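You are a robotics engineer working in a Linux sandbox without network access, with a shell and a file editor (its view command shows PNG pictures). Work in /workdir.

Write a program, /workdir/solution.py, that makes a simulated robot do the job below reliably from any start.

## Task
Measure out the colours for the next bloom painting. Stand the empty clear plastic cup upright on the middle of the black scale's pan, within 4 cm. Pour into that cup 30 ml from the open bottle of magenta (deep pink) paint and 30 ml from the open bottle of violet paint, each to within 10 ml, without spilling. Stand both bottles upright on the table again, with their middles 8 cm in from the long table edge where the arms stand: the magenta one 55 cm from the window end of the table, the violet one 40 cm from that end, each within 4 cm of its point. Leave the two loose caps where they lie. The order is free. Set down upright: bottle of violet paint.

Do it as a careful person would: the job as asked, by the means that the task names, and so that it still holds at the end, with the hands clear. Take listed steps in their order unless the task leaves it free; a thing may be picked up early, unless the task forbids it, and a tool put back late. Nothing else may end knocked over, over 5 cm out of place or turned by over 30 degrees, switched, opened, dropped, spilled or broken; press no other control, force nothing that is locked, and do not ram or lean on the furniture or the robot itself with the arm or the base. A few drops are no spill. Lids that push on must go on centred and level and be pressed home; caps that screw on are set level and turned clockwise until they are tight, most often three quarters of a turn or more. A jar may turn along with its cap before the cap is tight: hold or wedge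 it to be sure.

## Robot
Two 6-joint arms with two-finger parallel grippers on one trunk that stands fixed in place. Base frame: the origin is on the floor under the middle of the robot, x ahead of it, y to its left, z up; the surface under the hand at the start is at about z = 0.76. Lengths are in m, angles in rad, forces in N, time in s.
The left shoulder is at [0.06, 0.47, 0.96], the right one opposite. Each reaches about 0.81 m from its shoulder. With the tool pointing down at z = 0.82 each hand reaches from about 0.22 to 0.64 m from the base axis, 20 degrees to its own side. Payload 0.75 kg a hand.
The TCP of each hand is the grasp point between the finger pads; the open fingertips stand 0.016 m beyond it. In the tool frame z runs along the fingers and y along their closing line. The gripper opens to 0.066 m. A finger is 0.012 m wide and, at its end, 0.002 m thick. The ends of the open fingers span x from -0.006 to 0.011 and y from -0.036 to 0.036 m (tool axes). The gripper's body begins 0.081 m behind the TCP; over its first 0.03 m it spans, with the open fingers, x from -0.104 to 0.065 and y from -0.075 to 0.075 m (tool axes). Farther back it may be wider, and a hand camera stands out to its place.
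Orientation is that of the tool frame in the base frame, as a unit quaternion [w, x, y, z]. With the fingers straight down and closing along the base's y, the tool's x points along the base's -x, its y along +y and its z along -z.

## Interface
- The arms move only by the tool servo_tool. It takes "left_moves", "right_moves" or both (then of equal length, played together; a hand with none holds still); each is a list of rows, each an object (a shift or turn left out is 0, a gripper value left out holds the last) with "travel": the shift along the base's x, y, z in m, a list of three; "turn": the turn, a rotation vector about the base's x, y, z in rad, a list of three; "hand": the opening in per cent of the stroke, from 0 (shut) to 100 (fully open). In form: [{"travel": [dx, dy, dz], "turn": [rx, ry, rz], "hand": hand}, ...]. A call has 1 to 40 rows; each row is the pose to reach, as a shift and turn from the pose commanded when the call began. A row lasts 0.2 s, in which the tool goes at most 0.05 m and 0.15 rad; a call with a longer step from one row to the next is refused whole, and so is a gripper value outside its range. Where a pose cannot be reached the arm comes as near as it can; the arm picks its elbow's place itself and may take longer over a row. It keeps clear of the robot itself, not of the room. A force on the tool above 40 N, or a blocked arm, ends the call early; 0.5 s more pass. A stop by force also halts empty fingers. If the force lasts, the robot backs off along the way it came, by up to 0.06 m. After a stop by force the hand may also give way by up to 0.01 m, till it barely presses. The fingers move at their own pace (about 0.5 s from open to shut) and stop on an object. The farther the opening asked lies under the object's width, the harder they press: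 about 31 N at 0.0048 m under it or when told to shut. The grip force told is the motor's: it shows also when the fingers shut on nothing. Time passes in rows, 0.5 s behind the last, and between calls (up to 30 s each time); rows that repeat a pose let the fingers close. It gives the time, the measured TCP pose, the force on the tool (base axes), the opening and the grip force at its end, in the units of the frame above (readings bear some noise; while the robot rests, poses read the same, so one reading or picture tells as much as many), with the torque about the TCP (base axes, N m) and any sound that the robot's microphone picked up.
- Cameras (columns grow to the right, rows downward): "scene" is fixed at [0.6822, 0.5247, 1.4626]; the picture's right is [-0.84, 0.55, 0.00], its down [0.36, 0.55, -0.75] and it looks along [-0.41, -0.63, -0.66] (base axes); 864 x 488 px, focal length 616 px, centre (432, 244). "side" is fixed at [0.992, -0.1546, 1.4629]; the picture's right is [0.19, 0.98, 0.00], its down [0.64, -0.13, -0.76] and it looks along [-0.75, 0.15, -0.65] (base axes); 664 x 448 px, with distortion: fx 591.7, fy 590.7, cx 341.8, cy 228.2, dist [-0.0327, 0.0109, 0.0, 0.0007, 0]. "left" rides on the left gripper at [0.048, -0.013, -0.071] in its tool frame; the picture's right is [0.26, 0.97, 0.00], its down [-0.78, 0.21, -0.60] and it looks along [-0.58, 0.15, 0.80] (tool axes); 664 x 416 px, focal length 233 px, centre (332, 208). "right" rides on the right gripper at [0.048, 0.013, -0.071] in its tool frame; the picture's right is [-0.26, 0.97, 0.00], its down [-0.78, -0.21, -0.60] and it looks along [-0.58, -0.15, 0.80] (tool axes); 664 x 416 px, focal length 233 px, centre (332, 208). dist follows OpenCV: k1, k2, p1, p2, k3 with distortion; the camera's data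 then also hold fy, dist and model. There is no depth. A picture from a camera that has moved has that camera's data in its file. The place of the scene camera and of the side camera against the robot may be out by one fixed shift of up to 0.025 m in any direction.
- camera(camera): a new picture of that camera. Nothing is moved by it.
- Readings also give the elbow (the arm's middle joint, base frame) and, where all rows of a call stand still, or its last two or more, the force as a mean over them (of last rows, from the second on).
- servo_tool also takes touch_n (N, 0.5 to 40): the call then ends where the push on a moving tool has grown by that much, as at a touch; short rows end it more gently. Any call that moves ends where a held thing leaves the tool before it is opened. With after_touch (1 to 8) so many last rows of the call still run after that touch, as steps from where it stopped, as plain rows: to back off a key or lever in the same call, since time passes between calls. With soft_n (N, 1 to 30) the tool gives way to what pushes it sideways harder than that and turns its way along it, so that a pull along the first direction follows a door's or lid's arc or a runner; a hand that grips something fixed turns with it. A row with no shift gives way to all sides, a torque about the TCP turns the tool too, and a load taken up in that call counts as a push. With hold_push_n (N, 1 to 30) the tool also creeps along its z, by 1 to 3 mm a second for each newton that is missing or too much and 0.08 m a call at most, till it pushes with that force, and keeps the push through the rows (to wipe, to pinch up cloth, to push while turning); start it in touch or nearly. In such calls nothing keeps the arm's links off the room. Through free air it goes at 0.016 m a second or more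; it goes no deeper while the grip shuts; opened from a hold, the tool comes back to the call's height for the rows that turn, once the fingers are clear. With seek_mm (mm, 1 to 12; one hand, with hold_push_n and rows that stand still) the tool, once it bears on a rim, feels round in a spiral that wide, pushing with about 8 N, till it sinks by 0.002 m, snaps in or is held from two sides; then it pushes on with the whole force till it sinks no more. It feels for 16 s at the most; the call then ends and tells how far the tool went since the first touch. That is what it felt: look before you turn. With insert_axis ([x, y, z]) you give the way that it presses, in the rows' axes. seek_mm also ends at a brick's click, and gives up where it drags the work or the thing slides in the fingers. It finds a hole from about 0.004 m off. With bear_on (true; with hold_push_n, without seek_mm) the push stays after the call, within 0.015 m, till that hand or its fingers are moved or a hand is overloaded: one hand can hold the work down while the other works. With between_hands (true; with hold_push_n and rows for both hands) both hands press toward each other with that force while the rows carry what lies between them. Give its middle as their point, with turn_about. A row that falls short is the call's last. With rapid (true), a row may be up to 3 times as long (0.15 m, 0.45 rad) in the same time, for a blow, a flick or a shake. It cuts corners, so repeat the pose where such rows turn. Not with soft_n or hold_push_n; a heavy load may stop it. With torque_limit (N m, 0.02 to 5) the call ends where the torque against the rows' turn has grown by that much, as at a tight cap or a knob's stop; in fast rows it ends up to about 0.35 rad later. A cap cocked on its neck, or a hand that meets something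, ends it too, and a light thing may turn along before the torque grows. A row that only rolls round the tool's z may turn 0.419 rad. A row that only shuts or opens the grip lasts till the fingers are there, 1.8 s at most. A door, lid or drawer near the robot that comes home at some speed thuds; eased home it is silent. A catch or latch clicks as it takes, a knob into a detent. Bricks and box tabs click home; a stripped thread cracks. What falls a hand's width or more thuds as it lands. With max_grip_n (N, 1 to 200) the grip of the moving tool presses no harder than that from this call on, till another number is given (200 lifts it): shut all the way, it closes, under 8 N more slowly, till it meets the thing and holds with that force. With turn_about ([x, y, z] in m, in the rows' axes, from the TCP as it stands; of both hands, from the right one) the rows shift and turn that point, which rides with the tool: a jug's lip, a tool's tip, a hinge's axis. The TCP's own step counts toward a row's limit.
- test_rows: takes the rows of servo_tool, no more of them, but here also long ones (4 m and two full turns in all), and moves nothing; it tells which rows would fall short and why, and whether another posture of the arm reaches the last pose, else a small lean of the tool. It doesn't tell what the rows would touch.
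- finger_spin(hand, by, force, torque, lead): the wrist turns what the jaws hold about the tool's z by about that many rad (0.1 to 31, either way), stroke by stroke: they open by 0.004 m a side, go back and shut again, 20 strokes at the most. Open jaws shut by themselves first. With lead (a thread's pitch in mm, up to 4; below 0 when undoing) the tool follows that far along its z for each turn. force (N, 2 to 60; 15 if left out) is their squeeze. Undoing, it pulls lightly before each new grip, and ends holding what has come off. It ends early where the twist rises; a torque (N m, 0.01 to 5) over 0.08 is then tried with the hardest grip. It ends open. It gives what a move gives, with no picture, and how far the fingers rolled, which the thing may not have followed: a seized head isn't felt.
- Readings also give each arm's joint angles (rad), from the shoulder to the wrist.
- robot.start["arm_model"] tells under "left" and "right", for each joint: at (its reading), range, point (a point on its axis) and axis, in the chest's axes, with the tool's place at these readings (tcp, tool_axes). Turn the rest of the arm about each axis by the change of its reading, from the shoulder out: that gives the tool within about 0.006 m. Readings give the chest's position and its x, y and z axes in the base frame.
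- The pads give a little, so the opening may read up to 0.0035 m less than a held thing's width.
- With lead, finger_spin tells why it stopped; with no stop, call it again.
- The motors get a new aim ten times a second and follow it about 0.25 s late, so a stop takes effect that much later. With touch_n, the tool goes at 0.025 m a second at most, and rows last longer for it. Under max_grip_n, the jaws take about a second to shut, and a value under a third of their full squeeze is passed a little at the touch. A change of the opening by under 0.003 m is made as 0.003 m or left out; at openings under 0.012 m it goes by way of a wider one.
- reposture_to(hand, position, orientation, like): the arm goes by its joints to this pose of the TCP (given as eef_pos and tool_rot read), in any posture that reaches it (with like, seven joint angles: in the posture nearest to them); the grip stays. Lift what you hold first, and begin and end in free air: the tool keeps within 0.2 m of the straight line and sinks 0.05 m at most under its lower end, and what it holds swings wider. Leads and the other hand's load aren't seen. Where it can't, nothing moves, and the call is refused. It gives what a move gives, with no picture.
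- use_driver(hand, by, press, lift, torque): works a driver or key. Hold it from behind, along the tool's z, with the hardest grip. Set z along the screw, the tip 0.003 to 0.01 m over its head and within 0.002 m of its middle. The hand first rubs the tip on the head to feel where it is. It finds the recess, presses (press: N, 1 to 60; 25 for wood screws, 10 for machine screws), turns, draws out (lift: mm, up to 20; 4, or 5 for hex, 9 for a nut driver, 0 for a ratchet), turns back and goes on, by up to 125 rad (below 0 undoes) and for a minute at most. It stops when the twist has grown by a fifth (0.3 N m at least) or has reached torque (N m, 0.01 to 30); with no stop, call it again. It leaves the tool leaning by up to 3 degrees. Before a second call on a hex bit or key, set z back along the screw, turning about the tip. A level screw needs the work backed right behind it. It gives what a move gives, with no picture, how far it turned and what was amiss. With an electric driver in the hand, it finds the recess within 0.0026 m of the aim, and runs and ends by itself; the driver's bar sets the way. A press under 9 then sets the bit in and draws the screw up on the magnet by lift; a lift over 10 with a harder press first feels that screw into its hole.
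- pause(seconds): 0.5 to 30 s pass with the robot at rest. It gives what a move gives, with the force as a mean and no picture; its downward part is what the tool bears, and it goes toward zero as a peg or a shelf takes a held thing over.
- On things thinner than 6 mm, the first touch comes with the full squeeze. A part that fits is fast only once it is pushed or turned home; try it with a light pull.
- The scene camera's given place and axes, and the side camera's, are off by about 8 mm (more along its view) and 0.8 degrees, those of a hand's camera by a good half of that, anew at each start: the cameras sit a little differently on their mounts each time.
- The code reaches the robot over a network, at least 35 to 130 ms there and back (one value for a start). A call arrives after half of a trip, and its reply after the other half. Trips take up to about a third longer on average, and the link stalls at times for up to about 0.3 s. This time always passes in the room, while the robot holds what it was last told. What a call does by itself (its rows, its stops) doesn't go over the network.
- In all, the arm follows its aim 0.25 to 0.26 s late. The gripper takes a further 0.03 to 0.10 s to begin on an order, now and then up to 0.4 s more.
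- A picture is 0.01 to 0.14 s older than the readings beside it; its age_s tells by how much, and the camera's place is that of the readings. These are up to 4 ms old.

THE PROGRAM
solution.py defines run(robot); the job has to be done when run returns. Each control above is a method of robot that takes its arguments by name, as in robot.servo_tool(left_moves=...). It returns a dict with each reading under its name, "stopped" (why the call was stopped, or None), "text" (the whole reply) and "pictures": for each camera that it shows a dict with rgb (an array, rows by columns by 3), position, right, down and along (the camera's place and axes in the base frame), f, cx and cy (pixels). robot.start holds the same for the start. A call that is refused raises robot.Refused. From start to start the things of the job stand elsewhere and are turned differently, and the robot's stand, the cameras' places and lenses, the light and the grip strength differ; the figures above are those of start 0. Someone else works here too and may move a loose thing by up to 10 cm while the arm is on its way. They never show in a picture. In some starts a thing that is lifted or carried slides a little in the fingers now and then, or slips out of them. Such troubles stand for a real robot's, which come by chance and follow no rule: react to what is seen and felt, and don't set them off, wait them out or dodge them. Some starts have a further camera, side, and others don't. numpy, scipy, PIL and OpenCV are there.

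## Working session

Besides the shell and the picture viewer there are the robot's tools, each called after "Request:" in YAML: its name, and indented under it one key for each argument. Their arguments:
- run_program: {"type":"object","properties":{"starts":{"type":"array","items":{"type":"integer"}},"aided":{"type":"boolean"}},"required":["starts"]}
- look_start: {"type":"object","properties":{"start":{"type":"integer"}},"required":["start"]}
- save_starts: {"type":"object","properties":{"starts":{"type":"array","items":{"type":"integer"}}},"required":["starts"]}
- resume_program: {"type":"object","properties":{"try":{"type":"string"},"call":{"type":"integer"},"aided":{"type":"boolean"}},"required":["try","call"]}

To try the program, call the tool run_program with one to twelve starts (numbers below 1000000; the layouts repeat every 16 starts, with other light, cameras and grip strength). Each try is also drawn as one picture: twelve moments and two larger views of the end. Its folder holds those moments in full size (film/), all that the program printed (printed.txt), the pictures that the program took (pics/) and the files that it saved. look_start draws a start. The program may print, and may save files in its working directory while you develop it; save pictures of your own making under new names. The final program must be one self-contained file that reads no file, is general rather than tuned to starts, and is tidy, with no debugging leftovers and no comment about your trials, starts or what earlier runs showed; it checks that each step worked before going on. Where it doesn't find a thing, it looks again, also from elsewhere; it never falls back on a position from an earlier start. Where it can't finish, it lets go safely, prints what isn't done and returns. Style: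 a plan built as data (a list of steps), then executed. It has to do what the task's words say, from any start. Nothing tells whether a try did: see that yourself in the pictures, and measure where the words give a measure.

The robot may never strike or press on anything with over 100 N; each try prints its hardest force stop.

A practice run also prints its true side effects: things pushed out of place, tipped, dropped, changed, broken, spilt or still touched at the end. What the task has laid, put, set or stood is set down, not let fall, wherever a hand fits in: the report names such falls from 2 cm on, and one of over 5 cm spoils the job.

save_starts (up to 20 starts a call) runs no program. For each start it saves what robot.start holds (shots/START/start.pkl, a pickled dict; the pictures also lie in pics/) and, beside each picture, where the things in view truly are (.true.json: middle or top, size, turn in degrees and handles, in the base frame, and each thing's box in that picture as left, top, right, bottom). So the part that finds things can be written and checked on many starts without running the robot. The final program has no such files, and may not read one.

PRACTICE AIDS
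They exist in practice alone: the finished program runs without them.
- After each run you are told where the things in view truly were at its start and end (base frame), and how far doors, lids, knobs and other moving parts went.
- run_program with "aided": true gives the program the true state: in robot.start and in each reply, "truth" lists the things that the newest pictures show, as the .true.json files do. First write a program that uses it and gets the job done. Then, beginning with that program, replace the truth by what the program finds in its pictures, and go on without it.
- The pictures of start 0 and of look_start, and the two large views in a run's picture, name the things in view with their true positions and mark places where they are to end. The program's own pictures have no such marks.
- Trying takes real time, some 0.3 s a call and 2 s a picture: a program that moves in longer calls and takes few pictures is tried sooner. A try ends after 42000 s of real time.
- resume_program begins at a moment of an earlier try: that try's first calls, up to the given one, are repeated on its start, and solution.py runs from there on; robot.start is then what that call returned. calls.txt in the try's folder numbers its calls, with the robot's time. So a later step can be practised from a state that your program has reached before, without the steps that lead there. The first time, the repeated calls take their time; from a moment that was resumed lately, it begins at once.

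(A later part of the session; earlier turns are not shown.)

```bash
cd /workdir && cat src/p3*.py
```

```text
# ------------------------------------------------------------------ the map

SURE = {"scale": 0.5, "cup": 0.55, "magenta": 0.42, "violet": 0.42, "edge": 0.45}     # least scores of outlines
UNLABELLED = 0.58                                    # under this score, a bottle's label may hide much of its outline
LEGIBLE, PLAIN = 0.8, 0.88                           # matches of the display with a weight
WORK_AREA = grid(np.arange(0.22, 0.6, CELL), np.arange(-0.46, 0.56, CELL))
END_GAP = 0.01                                       # the dark line lies this far past the table's end, at the wall
SWIVELS = np.radians([-30, -15, 0, 15, 30])
HAND_DOUBT = doubt(0.008, 0.008, 2.5, 2.5)           # of a hand, against its readings
FIXED_DOUBT, TRUED_DOUBT = doubt(0.018, 0.018, 0.8, 0.8), doubt(0.002, 0.002, 0.1, 0.1)


class Eyes:
    """The cameras, and the map of where the things are."""

    def __init__(self, robot, arms):
        self.robot, self.arms = robot, arms
        self.fixed = [camera for camera in robot.start["pictures"] if camera not in SIDE]
        self.where, self.trued, self.corner = {}, {}, None
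        self.mount, self.mount_errors = {}, {hand: [] for hand in SIDE}

    def view(self, camera):
        view = View(camera, self.robot.camera(camera=camera)["pictures"][camera])
        view.blockers = np.vstack([arm.spheres() for arm in self.arms.values() if arm.hand != camera])
        view.pose = self.trued.get(camera, view.pose)
        if camera in SIDE:
            arm = self.arms[camera]
            self.mount.setdefault(camera, chain(inverse(arm.pose), view.pose))
            view.tool = chain(view.pose, inverse(self.mount[camera]))
            if arm.opening > 0.9 * FULL_OPENING and len(self.mount_errors[camera]) < 8:
                self.check_mount(view, arm)
            view.pose, view.opening = chain(view.tool, self.camera_in_tool(camera)), arm.opening
            view.covers = [convex_outline(view.project(placed(view.tool, hull)))
                           for hull in both_fingers(FINGER_HULL, arm.opening)]
        return view

    def check_mount(self, view, arm):
        """Notes how far the camera sits off its given place, from where it sees the open fingertips."""
        parts, step = fingertip_shape(arm.hand, arm.opening), ticks(0.012, 0.002)
        shifts = grid(step, step, step) @ view.tool.R.T
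        scores = outline_scores(view, parts, view.tool, shifts, 3) - 300 * (shifts ** 2).sum(1)
        seen = fit(view, "fingers", shifted(view.tool, shifts[scores.argmax()]), doubt(0.01, 0.01), parts=parts)
        if seen.score > 0.5:
            self.mount_errors[arm.hand].append((view.tool.p - seen.pose.p) @ view.tool.R)

    def camera_in_tool(self, hand):
        return shifted(self.mount[hand], np.median(self.mount_errors[hand] or [np.zeros(3)], axis=0))

    def is_held(self, name):
        return any(arm.load == name for arm in self.arms.values())

    def stands(self, name):
        return name in self.where and not self.is_held(name)

    def inside_scale(self, pose):
        """How far a place lies inside the scale's outline; negative outside."""
        if "scale" not in self.where:
            return -1.0
        return (np.array(SCALE_SIZE[:2]) / 2 - np.abs(chain(inverse(self.where["scale"]), pose).p[:2])).min()

    def has_room(self, name, pose):
        """Whether a cup or a bottle could stand there, beside what has been found before it."""
        if name not in LOOSE:
            return True
        bottles = [self.where[other] for other in PAINTS if other != name and self.stands(other)]
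        return abs(self.inside_scale(pose)) > 0.01 and all(apart(bottle, pose) > 0.05 for bottle in bottles)

    def settled(self, name, pose):
        """The pose of a thing that stands at this place, on the table or on the scale."""
        height = TABLE_Z + (PAN[2] if name in LOOSE and self.inside_scale(pose) > 0 else 0)
        return standing(*pose.p[:2], height, math.atan2(pose.R[1, 0], pose.R[0, 0]))

    def place_of(self, sighting):
        """Where the line of sight puts a thing, given what it stands on."""
        if self.is_held(sighting.name):
            return sighting.pose
        middle = placed(sighting.pose, SHAPES[sighting.name][0].points).mean(0)
        ray, rise = middle - sighting.view.pose.p, self.settled(sighting.name, sighting.pose).p[2] - sighting.pose.p[2]
        return self.settled(sighting.name, shifted(sighting.pose, ray * rise / min(ray[2], -0.05)))

    def freedom(self, name, view=None):
        """How far a thing's pose may give way to its outline: in the map, or as one untrued camera sees it."""
        yaw = 0 if name in LOOSE else 10
        if self.is_held(name):
            return doubt(0.02, 0.02, 4, 4)
        return doubt(0.05, 0, 0, yaw) if view is None else doubt(0.03, 0.015, 3, yaw)

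    def camera_doubt(self, view):
        if view.tool:
            return HAND_DOUBT
        return TRUED_DOUBT if view.name in self.trued else FIXED_DOUBT

    def searches(self, name):
        """Ever wider sets of places at which to seek a thing."""
        if name == "edge":
            yield [standing(x, 0, yaw=yaw) for x in np.arange(0.18, 0.4, CELL) for yaw in np.radians(ticks(6, 1))]
            return
        if name in self.where:
            yield cells(self.where[name], 0.12)
        for yaw in [0] + (sorted(range(-168, 181, 12), key=abs)[1:] if name == "scale" else []):
            yield [standing(x, y, yaw=math.radians(yaw)) for x, y in WORK_AREA]

    def agreed(self, sightings):
        """The sure sightings, one of each view, that agree best about a thing's place."""
        sure = [s for s in sightings if s.score >= SURE[s.name]]
        places = [self.place_of(s) for s in sure]
        best = []
        for centre in places:
            near = [s for s, place in zip(sure, places) if self.disagreement(s.name, centre, place) < 0.05]
            near = list({s.view: s for s in sorted(near, key=lambda s: s.score)}.values())
            best = max(best, near, key=lambda group: sum(s.score - SURE[s.name] + 0.02 for s in group))
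        return best

    @staticmethod
    def disagreement(name, a, b):
        """How far two places of a thing differ; the table's edge has no place along itself."""
        return np.linalg.norm(chain(inverse(a), b).p * [1, name != "edge", 1])

    def near(self, name, views, guess):
        radius = 0.045 if self.is_held(name) else 0.03
        return self.agreed([s for view in views for s in track(view, name, guess, radius, self.freedom(name, view))])

    def expect_load(self, arm, views):
        """Puts a held bottle on the map where the readings say, swivelled on the pads as the cameras see it."""
        guesses = {swivel: chain(arm.pose, swivelled(arm.grasp, swivel)) for swivel in SWIVELS}
        merits = {swivel: sum(s.score - 0.3 for s in self.near(arm.load, views, guess)) - 0.5 * abs(swivel)
                  for swivel, guess in guesses.items()}
        self.where[arm.load] = guesses[max(merits, key=merits.get)]

    def find(self, name, views, witnesses):
        """Sightings of a thing at its known place or else at a new one, on which that many cameras must agree."""
        if name in self.where:
            found = self.near(name, views, self.where[name])
            if found or self.is_held(name):
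                return found
        for guesses in self.searches(name):
            guesses = [self.settled(name, guess) for guess in guesses]
            found = [s for view in views for s in search(view, name, guesses, self.freedom(name, view))]
            found = self.agreed([s for s in found if self.has_room(name, self.place_of(s))])
            if len(found) >= (witnesses if name in LOOSE else 1):
                return found
        return []

    def locate(self, names, views, witnesses=2):
        """Brings the map up to date from these pictures and gives the names that were not seen."""
        cameras = {view: (view.pose, self.camera_doubt(view)) for view in views}
        things, sightings = {}, []

        def settle():
            poses = adjust(sightings, things, cameras, start={view: view.pose for view in views})
            self.where.update({name: poses[name] for name in things})
            for view in views:
                view.pose = poses[view]

        for name in names:
            found = self.find(name, views, witnesses)
            if found:
                expected = self.where[name] if self.is_held(name) else self.place_of(max(found, key=lambda s: s.score))
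                things[name] = (expected, self.freedom(name))
                sightings += found
                settle()
        if things:
            closer = doubt(0.004, 0.002, 0.5, 0.5)
            sightings = [fit(view, name, self.where[name], closer, (4, 2.5)) for view in views for name in things]
            sightings = [s for s in sightings if s.score >= SURE[s.name] - 0.1]
            settle()
        return [name for name in names if name not in {s.name for s in sightings}]

    def measure_table(self, views):
        """Finds the corner between the long edge and the window end, and keeps the fixed cameras as trued."""
        edge, places = self.where["edge"], np.arange(-0.9, -0.3, 0.002)
        lines = sum(gaussian_filter1d(np.clip(end_lines(view, edge, places), 0, 0.08), 2) for view in views)
        if lines.max() > 0.015:
            self.corner = shifted(edge, edge.R[:, 1] * (places[lines.argmax()] + END_GAP))
            self.trued = {view.name: view.pose for view in views if not view.tool}

    def true_tool(self, view):
        """Where a hand truly is, going by its camera's place once that is trued."""
        return chain(view.pose, inverse(self.camera_in_tool(view.name)))

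    def seen_ahead(self, arm, name, expected):
        """The pose in the tool's frame of a thing that the hand is closing in on, or None."""
        view, spread = self.view(arm.hand), doubt(0.02, 0.02, 5)
        found = track(view, name, expected, 0.03, spread)
        if name in PAINTS and all(s.score < UNLABELLED for s in found):
            found += track(view, name, expected, 0.03, spread, TOPS[name])
        found = [s for s in found if s.score >= SURE[name] - 0.1]
        return chain(inverse(view.tool), max(found, key=lambda s: s.score).pose) if found else None


class Gauge:
    """The scale's display, as one camera that stands still sees it."""

    def __init__(self, eyes, cameras):
        """Takes the first of the cameras in which the digits are plain, or else the best."""
        self.eyes, self.last, best = eyes, None, 0
        for camera in cameras:
            view = eyes.view(camera)
            for pose in self.scale_poses(view):
                match = read_display(view, pose).max()
                if match > best:
                    best, self.camera, self.scale = match, camera, pose
            if best >= PLAIN:
                break
        if best < LEGIBLE:
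            raise Trouble("cannot read the scale")

    def scale_poses(self, view):
        freedom = self.eyes.freedom("scale", view)
        for sighting in track(view, "scale", self.eyes.where["scale"], 0.045, freedom):
            pose = fit(view, "scale", sighting.pose, freedom).pose
            yield pose
            yield fit(view, "scale", pose, doubt(0.02, 0.02, 3, 3), parts=SHAPES["scale"][1:]).pose

    def grams(self):
        """The weight shown; of digits that look alike, those win that follow on from the last reading."""
        for _ in range(3):
            matches = read_display(self.eyes.view(self.camera), self.scale)
            if matches.max() >= LEGIBLE - 0.03:
                if self.last is not None:
                    matches[max(self.last - 3, 0):self.last + 10] += 0.015
                self.last = int(matches.argmax())
                return self.last
        raise Trouble("cannot read the scale any more")

    def steady_grams(self):
        readings = [self.grams() for _ in range(3)]
        while np.ptp(readings[-3:]) > 0 and len(readings) < 15:
            readings.append(self.grams())
        return int(np.median(readings[-3:]))
```

```bash
cd /workdir && sed -n 1,420p src/p5*.py
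```

```text
# ---------------------------------------------------------------- the steps

# Holds are tool poses in the thing's frame, each with a cost. Bend is the side to which the wrist is bent.
# The hand looks from each standoff, and from the last it must be lined up to within slack before it closes in.
Grip = namedtuple("Grip", "holds bend opening force widths standoffs slack lift")
CUP_WALL = Pose(np.array([0.032, 0, 0.055]), about(1, math.radians(8)) @ pointing(math.pi / 2, math.pi / 2))
CUP_GRIP = Grip(holds=[(CUP_WALL, 0), (Pose(CUP_WALL.p, CUP_WALL.R @ about(2, math.pi)), 0)],
                bend=1, opening=60, force=10, widths=(0.0012, 0.012),
                standoffs=(0.1, 0.07, 0.045), slack=(0.01, 0.008, 0.014), lift=0.085)
BOTTLE_GRIP = Grip(holds=[(Pose(np.array([0, 0, 0.07]), pointing(0, math.radians(pitch))), cost)
                          for pitch, cost in ((26, 0), (34, 0.5), (42, 2))],
                   bend=-1, opening=100, force=200, widths=(0.04, 0.056),
                   standoffs=(0.095, 0.07, 0.045), slack=(0.008, 0.004, 0.008), lift=0.09)
GRIPS = {"cup": CUP_GRIP, **dict.fromkeys(PAINTS, BOTTLE_GRIP)}
IN_FINGERS = {"cup": 0.4, **dict.fromkeys(PAINTS, 0.22)}            # least score of a thing between the fingers
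HIGHEST_HOLD = 0.088                                 # over a bottle's foot
NECK_WIDTHS = (0.015, 0.04)                          # the opening where a bottle has sunk to its shoulder or neck
OVER_BOTTLES = BOTTLE_HEIGHT + 0.05
SPINS = np.radians(np.arange(0, 360, 7.5))
LOOKOUTS = [(0.28, 0.21, 1.1, 88), (0.3, 0.34, 1.08, 80), (0.34, 0.15, 1.1, 75)]      # x, y outward, z, pitch

MOUTH = np.array([0, 0, BOTTLE_HEIGHT])
MOUTH_OVER_RIM, MOUTH_SHORT = 0.055, 0.006           # the mouth of a level bottle, from the middle of the cup's rim
POISED, FIRST_TILT, LAST_TILT = np.radians([45, 66, 108])
POURING_PITCHES = {10: 0, 17: 0, 24: 1}              # of the hand in degrees, each with a cost
ROLL_STEP, ROLL_BACK = math.radians(1.7), 0.39


def spun(pose, spins):
    """The pose turned about the vertical through its own origin by each of the angles."""
    return Pose(np.broadcast_to(pose.p, np.shape(spins) + (3,)), about(2, spins) @ pose.R)


def backed(pose, distance):
    return Pose(pose.p - distance * pose.R[..., 2], pose.R)


def rolled(pose, angle):
    return Pose(pose.p, pose.R @ about(2, angle))


def righted(pose):
    """The least turn that brings the pose's z upright, applied to its axes."""
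    axis = np.cross(pose.R[:, 2], UP)
    return turn(unit(axis) * math.atan2(np.linalg.norm(axis), pose.R[2, 2])) @ pose.R


def holds_load(arm):
    return arm.load is not None and GRIPS[arm.load].widths[0] < arm.opening < GRIPS[arm.load].widths[1]


def tilt_of(pose):
    return math.acos(np.clip(pose.R[2, 2], -1, 1))


class Job:
    """What is known and done so far, and the steps that a plan can name."""

    def __init__(self, robot):
        self.robot, self.readings = robot, dict(robot.start)
        self.arms = {hand: Arm(robot, hand, self.readings) for hand in SIDE}
        self.eyes = Eyes(robot, self.arms)
        self.where = self.eyes.where
        self.poured, self.weight_before = dict.fromkeys(PAINTS, 0), {}
        self.taken_from, self.lookout = {}, 0

    def room(self, arm, without=(), floor=CLUTTER):
        """What an arm has to keep clear of."""
        sizes = {"cup": (CUP_RIM, CUP_HEIGHT), **dict.fromkeys(PAINTS, (BOTTLE_RADIUS, BOTTLE_HEIGHT))}
        posts = [[*self.where[name].p[:2], radius, self.where[name].p[2] + height]
                 for name, (radius, height) in sizes.items() if name not in without and self.eyes.stands(name)]
        other = self.other(arm)
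        spheres = other.spheres()
        if other.load:
            spheres = np.vstack([spheres, moved_spheres(chain(other.pose, other.grasp), LOAD_SPHERES[other.load])])
        wall = self.eyes.corner.p[1] + 0.04 if self.eyes.corner else -1.0
        return Room(TABLE_Z + floor, wall, np.vstack([ROBOT_POSTS] + posts), spheres)

    def other(self, arm):
        return self.arms["left" if arm.hand == "right" else "right"]

    def holder(self, name):
        return next(arm for arm in self.arms.values() if arm.load == name)

    def travel(self, arm, target, opening, floor=CLUTTER):
        if arm.load:
            raise Trouble(f"the {arm.hand} hand still holds the {arm.load}")
        room = self.room(arm, floor=floor)
        if not is_free(arm.hand, target, room, FULL_OPENING * opening / 100):
            raise Trouble(f"there is no room for the {arm.hand} hand where it is to go")
        for joints in swing_way(arm, target, room):
            arm.swing(joints, opening)

    def retire(self, arm, floor=CLUTTER):
        """Takes an empty hand to the lookout in turn, or to the next one that is free."""
        for x, y, z, pitch in np.roll(LOOKOUTS, -self.lookout, axis=0):
            lookout = Pose(np.array([x, -SIDE[arm.hand] * y, z]), pointing(0, math.radians(pitch)))
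            target = backward(arm.hand, lookout, 1)
            if is_free(arm.hand, target, self.room(arm), FULL_OPENING):
                break
        if np.abs(arm.joints - target).max() > 0.1 or arm.opening < 0.9 * FULL_OPENING:
            self.travel(arm, target, 100, floor)

    def goal(self, name):
        """Where a thing is to stand; a bottle leaves a finger's breadth to the scale."""
        if name == "cup":
            return standing(*placed(self.where["scale"], PAN))
        spot = placed(self.eyes.corner, [FROM_EDGE, FROM_END[name], 0])
        spots = spot + grid(ticks(0.015, 0.003), ticks(0.015, 0.003), [0])
        crowding = [max(self.eyes.inside_scale(standing(*p)) + BOTTLE_RADIUS + 0.03, 0) for p in spots]
        return standing(*spots[np.argmin(2 * np.array(crowding) + np.linalg.norm(spots - spot, axis=1))])

    def in_place(self, name):
        if not (self.eyes.corner and self.eyes.stands(name)):
            return False
        return apart(self.where[name], self.goal(name)) < PLACE_TOLERANCE

    # Looking round

    def survey(self):
        """Finds the things and the table's corner, from other lookouts if need be."""
        names = missing = ["scale", "magenta", "violet", "cup", "edge"]
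        if not self.eyes.mount:
            for hand in SIDE:
                self.eyes.view(hand)
        for _ in LOOKOUTS:
            for arm in self.arms.values():
                self.retire(arm)
            views = [self.eyes.view(camera) for camera in self.eyes.fixed + list(SIDE)]
            unseen = self.eyes.locate(names, views, witnesses=1)
            missing = [name for name in missing if name in unseen]
            if not self.eyes.corner and "edge" not in unseen and "scale" not in unseen:
                self.eyes.measure_table(views)
            if self.eyes.corner and set(missing) <= {"edge"}:
                return
            self.lookout += 1
        raise Trouble("cannot see the " + (", ".join(missing) or "window end of the table"))

    def glance(self):
        """Notes where the standing things are now, and gives the names of those that were not seen."""
        return self.eyes.locate([name for name in ("scale", *LOOSE) if not self.eyes.is_held(name)], self.onlookers())

    def onlookers(self):
        empty_hands = [hand for hand, arm in self.arms.items() if not arm.load]
        return [self.eyes.view(camera) for camera in self.eyes.fixed + empty_hands]

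    # Taking and setting down

    def stances(self, arm, name, place, hold):
        """The strain of having the hand on a thing at this place, backed off from it and lifted, for each spin."""
        grip = GRIPS[name]
        at = chain(spun(place, SPINS), hold)
        poses = [at, backed(at, grip.standoffs[0] / 2), backed(at, grip.standoffs[0]), shifted(at, UP * grip.lift)]
        room = self.room(arm, [name], LOW_THINGS if name != "cup" else 0)._replace(spheres=np.zeros((0, 4)))
        opening = FULL_OPENING * grip.opening / 100
        postures = [backward(arm.hand, pose, grip.bend) for pose in poses]
        return np.mean([strain(margins(arm.hand, joints, room, opening)) for joints in postures], axis=0)

    def choose_hold(self, name):
        """The arm and the hold with which a thing is best taken, and later set down."""
        grip, places, choices = GRIPS[name], (self.where[name], self.goal(name)), []
        for arm in self.arms.values():
            for hold, cost in grip.holds:
                taking, setting = (self.stances(arm, name, place, hold) for place in places)
                first, last = (backward(arm.hand, chain(spun(place, SPINS), hold), grip.bend) for place in places)
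                turning = np.nan_to_num(np.abs(first[:, None] - last)[..., 3:].sum(-1))
                twisting = np.nan_to_num(np.abs(first[:, 3::2]).sum(1))
                costs = cost + taking + (setting + 0.2 * turning).min(1) + 0.1 * twisting
                choices.append((costs.min(), arm, chain(standing(0, 0, 0, SPINS[costs.argmin()]), hold)))
        cost, arm, hold = min(choices, key=lambda choice: choice[0])
        if cost >= 25:
            raise Trouble(f"no hand can get at the {name}")
        return arm, hold

    def pick(self, name):
        self.glance()
        grip, (arm, hold) = GRIPS[name], self.choose_hold(name)
        self.retire(self.other(arm))
        ready = backed(chain(self.where[name], hold), grip.standoffs[0])
        self.travel(arm, backward(arm.hand, ready, grip.bend), grip.opening)
        self.close_in(arm, name, hold)
        arm.load, self.taken_from[name] = name, self.where[name]
        arm.grip(0, grip.force)
        self.check_hold(arm)
        arm.line(shifted(arm.pose, UP * grip.lift))
        self.check_firm(arm)

    def close_in(self, arm, name, hold):
        """Brings the open fingers round a thing, steering by the hand's own camera."""
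        grip, thing = GRIPS[name], self.where[name]
        for standoff, nearer in zip(grip.standoffs, grip.standoffs[1:] + (0,)):
            for _ in range(5):
                seen = self.eyes.seen_ahead(arm, name, thing)
                if seen is None:
                    self.withdraw(arm)
                    del self.where[name]
                    raise Trouble(f"the {name} is not where it was")
                thing = chain(arm.pose, seen)
                if (np.abs(backed(chain(seen, hold), standoff).p) < (0.025 if nearer else grip.slack)).all():
                    break
                arm.reach(backed(chain(thing, hold), standoff))
            else:
                raise Trouble(f"the hand does not line up with the {name}")
            arm.reach(backed(chain(thing, hold), nearer))
        score, grasp = between_fingers(self.eyes.view(arm.hand), name, inverse(hold), 0.012)
        if score < IN_FINGERS[name]:
            raise Trouble(f"the {name} is not between the fingers")
        aside = (grasp.p - inverse(hold).p) * [0, 1, 0]
        if abs(aside[1]) > grip.slack[1]:
            arm.reach(shifted(arm.pose, arm.pose.R @ aside))
        arm.grasp = arm.first_grasp = shifted(grasp, -aside)

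    def check_hold(self, arm):
        """Makes sure that the load is still held, and notes how it lies between the fingers now."""
        if not holds_load(arm):
            raise Trouble(f"the {arm.load} is not held")
        view = self.eyes.view(arm.hand)
        score, grasp = between_fingers(view, arm.load, arm.first_grasp, 0.004)
        if score >= IN_FINGERS[arm.load]:
            arm.grasp = grasp
        return view

    def check_firm(self, arm):
        """Makes sure that the load has not slid so far that another slide would lose it."""
        self.check_hold(arm)
        if arm.load in PAINTS and inverse(arm.grasp).p[2] > HIGHEST_HOLD:
            raise Trouble(f"the {arm.load} has slid in the fingers")

    def sight_load(self, arm, names=()):
        """The load's true pose, and which of the names are not to be seen."""
        own, views = self.check_hold(arm), self.onlookers()
        if arm.load == "cup":
            unseen = self.eyes.locate(["scale"], [own] + views)
            self.where["cup"] = chain(self.eyes.true_tool(own), arm.grasp)
        else:
            self.eyes.expect_load(arm, views)
            unseen = self.eyes.locate(["scale", *names, arm.load], views)
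        return self.where[arm.load], unseen

    @staticmethod
    def shift_load(arm, now, wanted):
        """Moves the hand so that its load, now truly at one pose, comes to the other."""
        arm.reach(chain(chain(wanted, inverse(now)), arm.pose))

    def place(self, name):
        self.set_down(self.holder(name), lambda: self.goal(name))

    def set_down(self, arm, spot):
        """Stands the load on the place that spot gives; it is asked anew after every look."""
        name, grip, hold = arm.load, GRIPS[arm.load], inverse(arm.grasp)
        self.glance()
        self.retire(self.other(arm))
        costs = self.stances(arm, name, spot(), hold)
        targets = chain(spun(shifted(spot(), UP * grip.lift), SPINS), hold)
        costs += 0.2 * np.nan_to_num(np.abs(backward(arm.hand, targets, grip.bend) - arm.joints)[:, 3:].sum(1))
        if costs.min() >= 25 or not self.eyes.has_room(name, spot()):
            raise Trouble(f"there is no room to set the {name} down")
        arm.follow(carry_way(arm, Pose(targets.p[costs.argmin()], targets.R[costs.argmin()]), self.room(arm)), 0.6)
        now, _ = self.sight_load(arm)
        for _ in range(3):
            self.shift_load(arm, now, Pose(spot().p + UP * 0.028, righted(now)))
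            now, unseen = self.sight_load(arm)
            if apart(now, spot()) < 0.009 and tilt_of(now) < (0.07 if name in PAINTS else 0.15):
                break
        if name in unseen or tilt_of(now) > 0.25:
            raise Trouble(f"the {name} is not seen to hang upright")
        arm.touch_down(now.p[2] - spot().p[2])
        self.where[name] = standing(*now.p[:2], spot().p[2])
        self.release(arm)

    @staticmethod
    def release(arm):
        grip, arm.load = GRIPS[arm.load], None
        arm.grip(grip.opening)
        arm.line(backed(arm.pose, grip.standoffs[0]))

    # After trouble

    def recover(self):
        """Frees the hands after a step has failed."""
        self.lookout += 1
        for arm in self.arms.values():
            with contextlib.suppress(Trouble):
                arm.call(self.robot.pause, seconds=0.5)
                if holds_load(arm):
                    self.unload(arm)
                elif arm.load or arm.pose.p[2] < TABLE_Z + OVER_BOTTLES:
                    self.withdraw(arm)

    def withdraw(self, arm):
        """Draws a hand back, up and away from a failed hold; a bottle that hangs by its neck is first let down."""
        if arm.load in PAINTS and NECK_WIDTHS[0] < arm.opening <= NECK_WIDTHS[1]:
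            arm.touch_down(arm.pose.p[2] - TABLE_Z - BOTTLE_HEIGHT)
        arm.grip(GRIPS[arm.load].opening if arm.load else min(100 * arm.opening / FULL_OPENING, 100))
        arm.load = None
        arm.line(backed(arm.pose, 0.06))
        arm.line(shifted(arm.pose, UP * max(TABLE_Z + OVER_BOTTLES - arm.pose.p[2], 0)))
        self.retire(arm, BOTTLE_HEIGHT)

    def unload(self, arm):
        """Sets a load down at its goal or where it was taken from, at the nearer of the two if it can."""
        name = arm.load
        spots = [lambda: self.goal(name), lambda: self.taken_from[name]]
        near, far = sorted(spots, key=lambda spot: apart(spot(), arm.pose))
        arm.line(shifted(arm.pose, UP * 0.02))
        try:
            self.set_down(arm, near)
        except Trouble:
            if not holds_load(arm):
                raise
            self.set_down(arm, far)

    def give_up(self):
        """Stands any load on what is under it and takes the hands away."""
        for arm in self.arms.values():
            with contextlib.suppress(Trouble):
                now = chain(arm.pose, arm.grasp) if holds_load(arm) else None
                if now and self.eyes.has_room(arm.load, now):
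                    self.shift_load(arm, now, Pose(now.p, righted(now)))
                    arm.touch_down(now.p[2] - self.eyes.settled(arm.load, now).p[2])
                    self.release(arm)
                self.retire(arm)

    # Pouring

    def pouring_pose(self, grasp, axes, roll):
        """The tool's pose, before it rolls, from which that roll brings the mouth over the cup."""
        level = axes @ about(2, roll)
        way = unit((level @ grasp.R[:, 2]) * [1, 1, 0])
        mouth = self.where["cup"].p + UP * (CUP_HEIGHT + MOUTH_OVER_RIM) - MOUTH_SHORT * way
        return Pose(mouth - level @ placed(grasp, MOUTH), axes)

    @staticmethod
    def roll_for(grasp, axes, sense, tilt):
        """The roll from these axes, in that sense, at which the bottle is tipped that far."""
        rolls = sense * np.radians(np.arange(0, 150))
        return np.interp(tilt, np.maximum.accumulate(np.arccos((axes @ about(2, rolls) @ grasp.R)[:, 2, 2])), rolls)

    def choose_pour(self, arm):
        """The axes and the sense of roll for the pour, and the joint angles from which the other hand watches."""
        room, choices = self.room(arm, floor=LOW_THINGS)._replace(spheres=np.zeros((0, 4))), []
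        for yaw, pitch, sense in grid(SPINS, list(POURING_PITCHES), [-1, 1]):
            axes = pointing(yaw, math.radians(pitch))
            rolls = self.roll_for(arm.grasp, axes, sense, np.array([POISED, FIRST_TILT, math.pi / 2, LAST_TILT]))
            joints = backward(arm.hand, rolled(self.pouring_pose(arm.grasp, axes, rolls[2]), rolls), -1)
            if np.abs(np.diff(joints, axis=0)).max() < 1:
                cost = strain(margins(arm.hand, joints, room, arm.opening)).mean() + POURING_PITCHES[pitch]
                cost += (sense == SIDE[arm.hand]) + 0.1 * np.abs(joints[0] - arm.joints)[3:].sum()
                choices.append((cost, axes, sense, joints))
        for cost, axes, sense, joints in sorted(choices, key=lambda choice: choice[0])[:8]:
            watch = self.choose_watch(arm, joints) if cost < 25 else None
            if watch is not None:
                return axes, sense, watch
        raise Trouble(f"there is no way to pour the {arm.load} and watch the scale")

    def choose_watch(self, pourer, postures):
        """Joint angles at which the other hand's camera sees the display, the cup and the bottle."""
        arm, scale, random, count = self.other(pourer), self.where["scale"], np.random.default_rng(self.lookout), 12000
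        bottles = chain(forward(pourer.hand, postures), pourer.grasp)
        level = Pose(bottles.p[2], bottles.R[2])
        display = placed(scale, DISPLAY + grid([-0.013, 0.013], [-0.031, 0.031], [0]))
        cup = placed(self.where["cup"], rings([(CUP_FOOT, 0), (CUP_RIM, CUP_HEIGHT)])[::12])
        bottle = placed(level, [[0, 0, z] for z in (BOTTLE_HEIGHT, 0.13, 0.11, 0.04, 0.01)])
        points = np.vstack([display, cup, bottle, placed(scale, grid([-0.1, 0.1], [-0.08, 0.08], [PAN[2]]))])
        weights = np.repeat([2, 0.5, 1, 0.4], [4, 6, 5, 4])

        focus = (display.mean(0) + 2 * bottle[0]) / 3
        bearing, rise, reach, twist = random.uniform([0, 0.35, 0.2, 0], [math.tau, 1.2, 0.36, math.tau], (count, 4)).T
        toward = about(2, bearing) @ about(1, rise) @ WRIST_TO_TOOL @ about(2, twist)
        axes = toward @ about(0, random.uniform(-0.7, -0.1, count)) @ about(1, random.uniform(-0.6, 0.6, count))
        camera = Pose(focus - reach[:, None] * toward[..., 2], axes)
        mount = self.eyes.camera_in_tool(arm.hand)
        joints = backward(arm.hand, chain(camera, inverse(mount)), 1)

        lens = View(arm.hand, self.robot.start["pictures"][arm.hand])
        lens.pose = standing(0, 0, 0)
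        pixels = lens.project((points - camera.p[:, None]) @ camera.R)
        clear = np.minimum(pixels, lens.size - pixels).min(-1)
        for hull in both_fingers(FINGER_HULL, 0):
            clear = np.minimum(clear, -depth_inside(convex_outline(lens.project(placed(inverse(mount), hull))), pixels))
        fair = np.flatnonzero((clear[:, :4].min(1) > 25) & (joints > JOINT_LOW).all(1) & (joints < JOINT_HIGH).all(1))
        eyes, joints, clear = camera.p[fair], joints[fair], clear[fair]

        hands = arm_spheres(pourer.hand, postures[[0, 2]], pourer.opening).reshape(-1, 4)
        loads = moved_spheres(bottles, LOAD_SPHERES[pourer.load]).reshape(-1, 4)
        standers = [moved_spheres(self.where[name], LOAD_SPHERES[name]) for name in PAINTS if name != pourer.load]
        open_view = sight_gaps(eyes, points, np.vstack([hands[len(hands) // 2:]] + standers))
        standers.append(moved_spheres(self.where["cup"], CUP_SPHERES))
        open_view[:, :4] = sight_gaps(eyes, display, np.vstack([hands, loads] + standers))
        unseen = (1 - np.clip(clear / 40, 0, 1) * np.clip(open_view / 0.02 + 0.2, 0, 1)) @ weights
        sight = eyes - display.mean(0)
        coarseness = (sight ** 2).sum(1) / np.maximum(sight[:, 2], 0.01)
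        room = self.room(arm)._replace(spheres=np.vstack([hands, loads]) + [0, 0, 0, 0.01])
        costs = unseen + 6 * coarseness + strain(margins(arm.hand, joints, room, 0))
        costs += 0.15 * np.abs(joints - arm.joints).sum(1) + 100 * (open_view[:, :4].min(1) < 0.008)
        return joints[costs.argmin()] if costs.min(initial=100) < 100 else None

    def pour(self, name):
        arm = self.holder(name)
        self.check_cup()
        axes, sense, watch = self.choose_pour(arm)

        def stance(tilt):
            pose = self.pouring_pose(arm.grasp, axes, self.roll_for(arm.grasp, axes, sense, math.pi / 2))
            return rolled(pose, self.roll_for(arm.grasp, axes, sense, tilt))

        arm.follow(carry_way(arm, shifted(stance(POISED), UP * 0.03), self.room(arm)), 0.6)
        poised = arm.pose
        self.check_firm(arm)
        self.travel(self.other(arm), watch, 0)
        try:
            for tries in range(6):
                now, unseen = self.sight_load(arm, ["cup"])
                if unseen or not self.in_place("cup"):
                    raise Trouble("cannot see the bottle over the cup on the pan")
                wanted = chain(stance(FIRST_TILT), arm.grasp)
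                if np.linalg.norm(placed(wanted, MOUTH) - placed(now, MOUTH)) < 0.007 + 0.001 * tries:
                    true_axes = now.R @ arm.grasp.R.T
```

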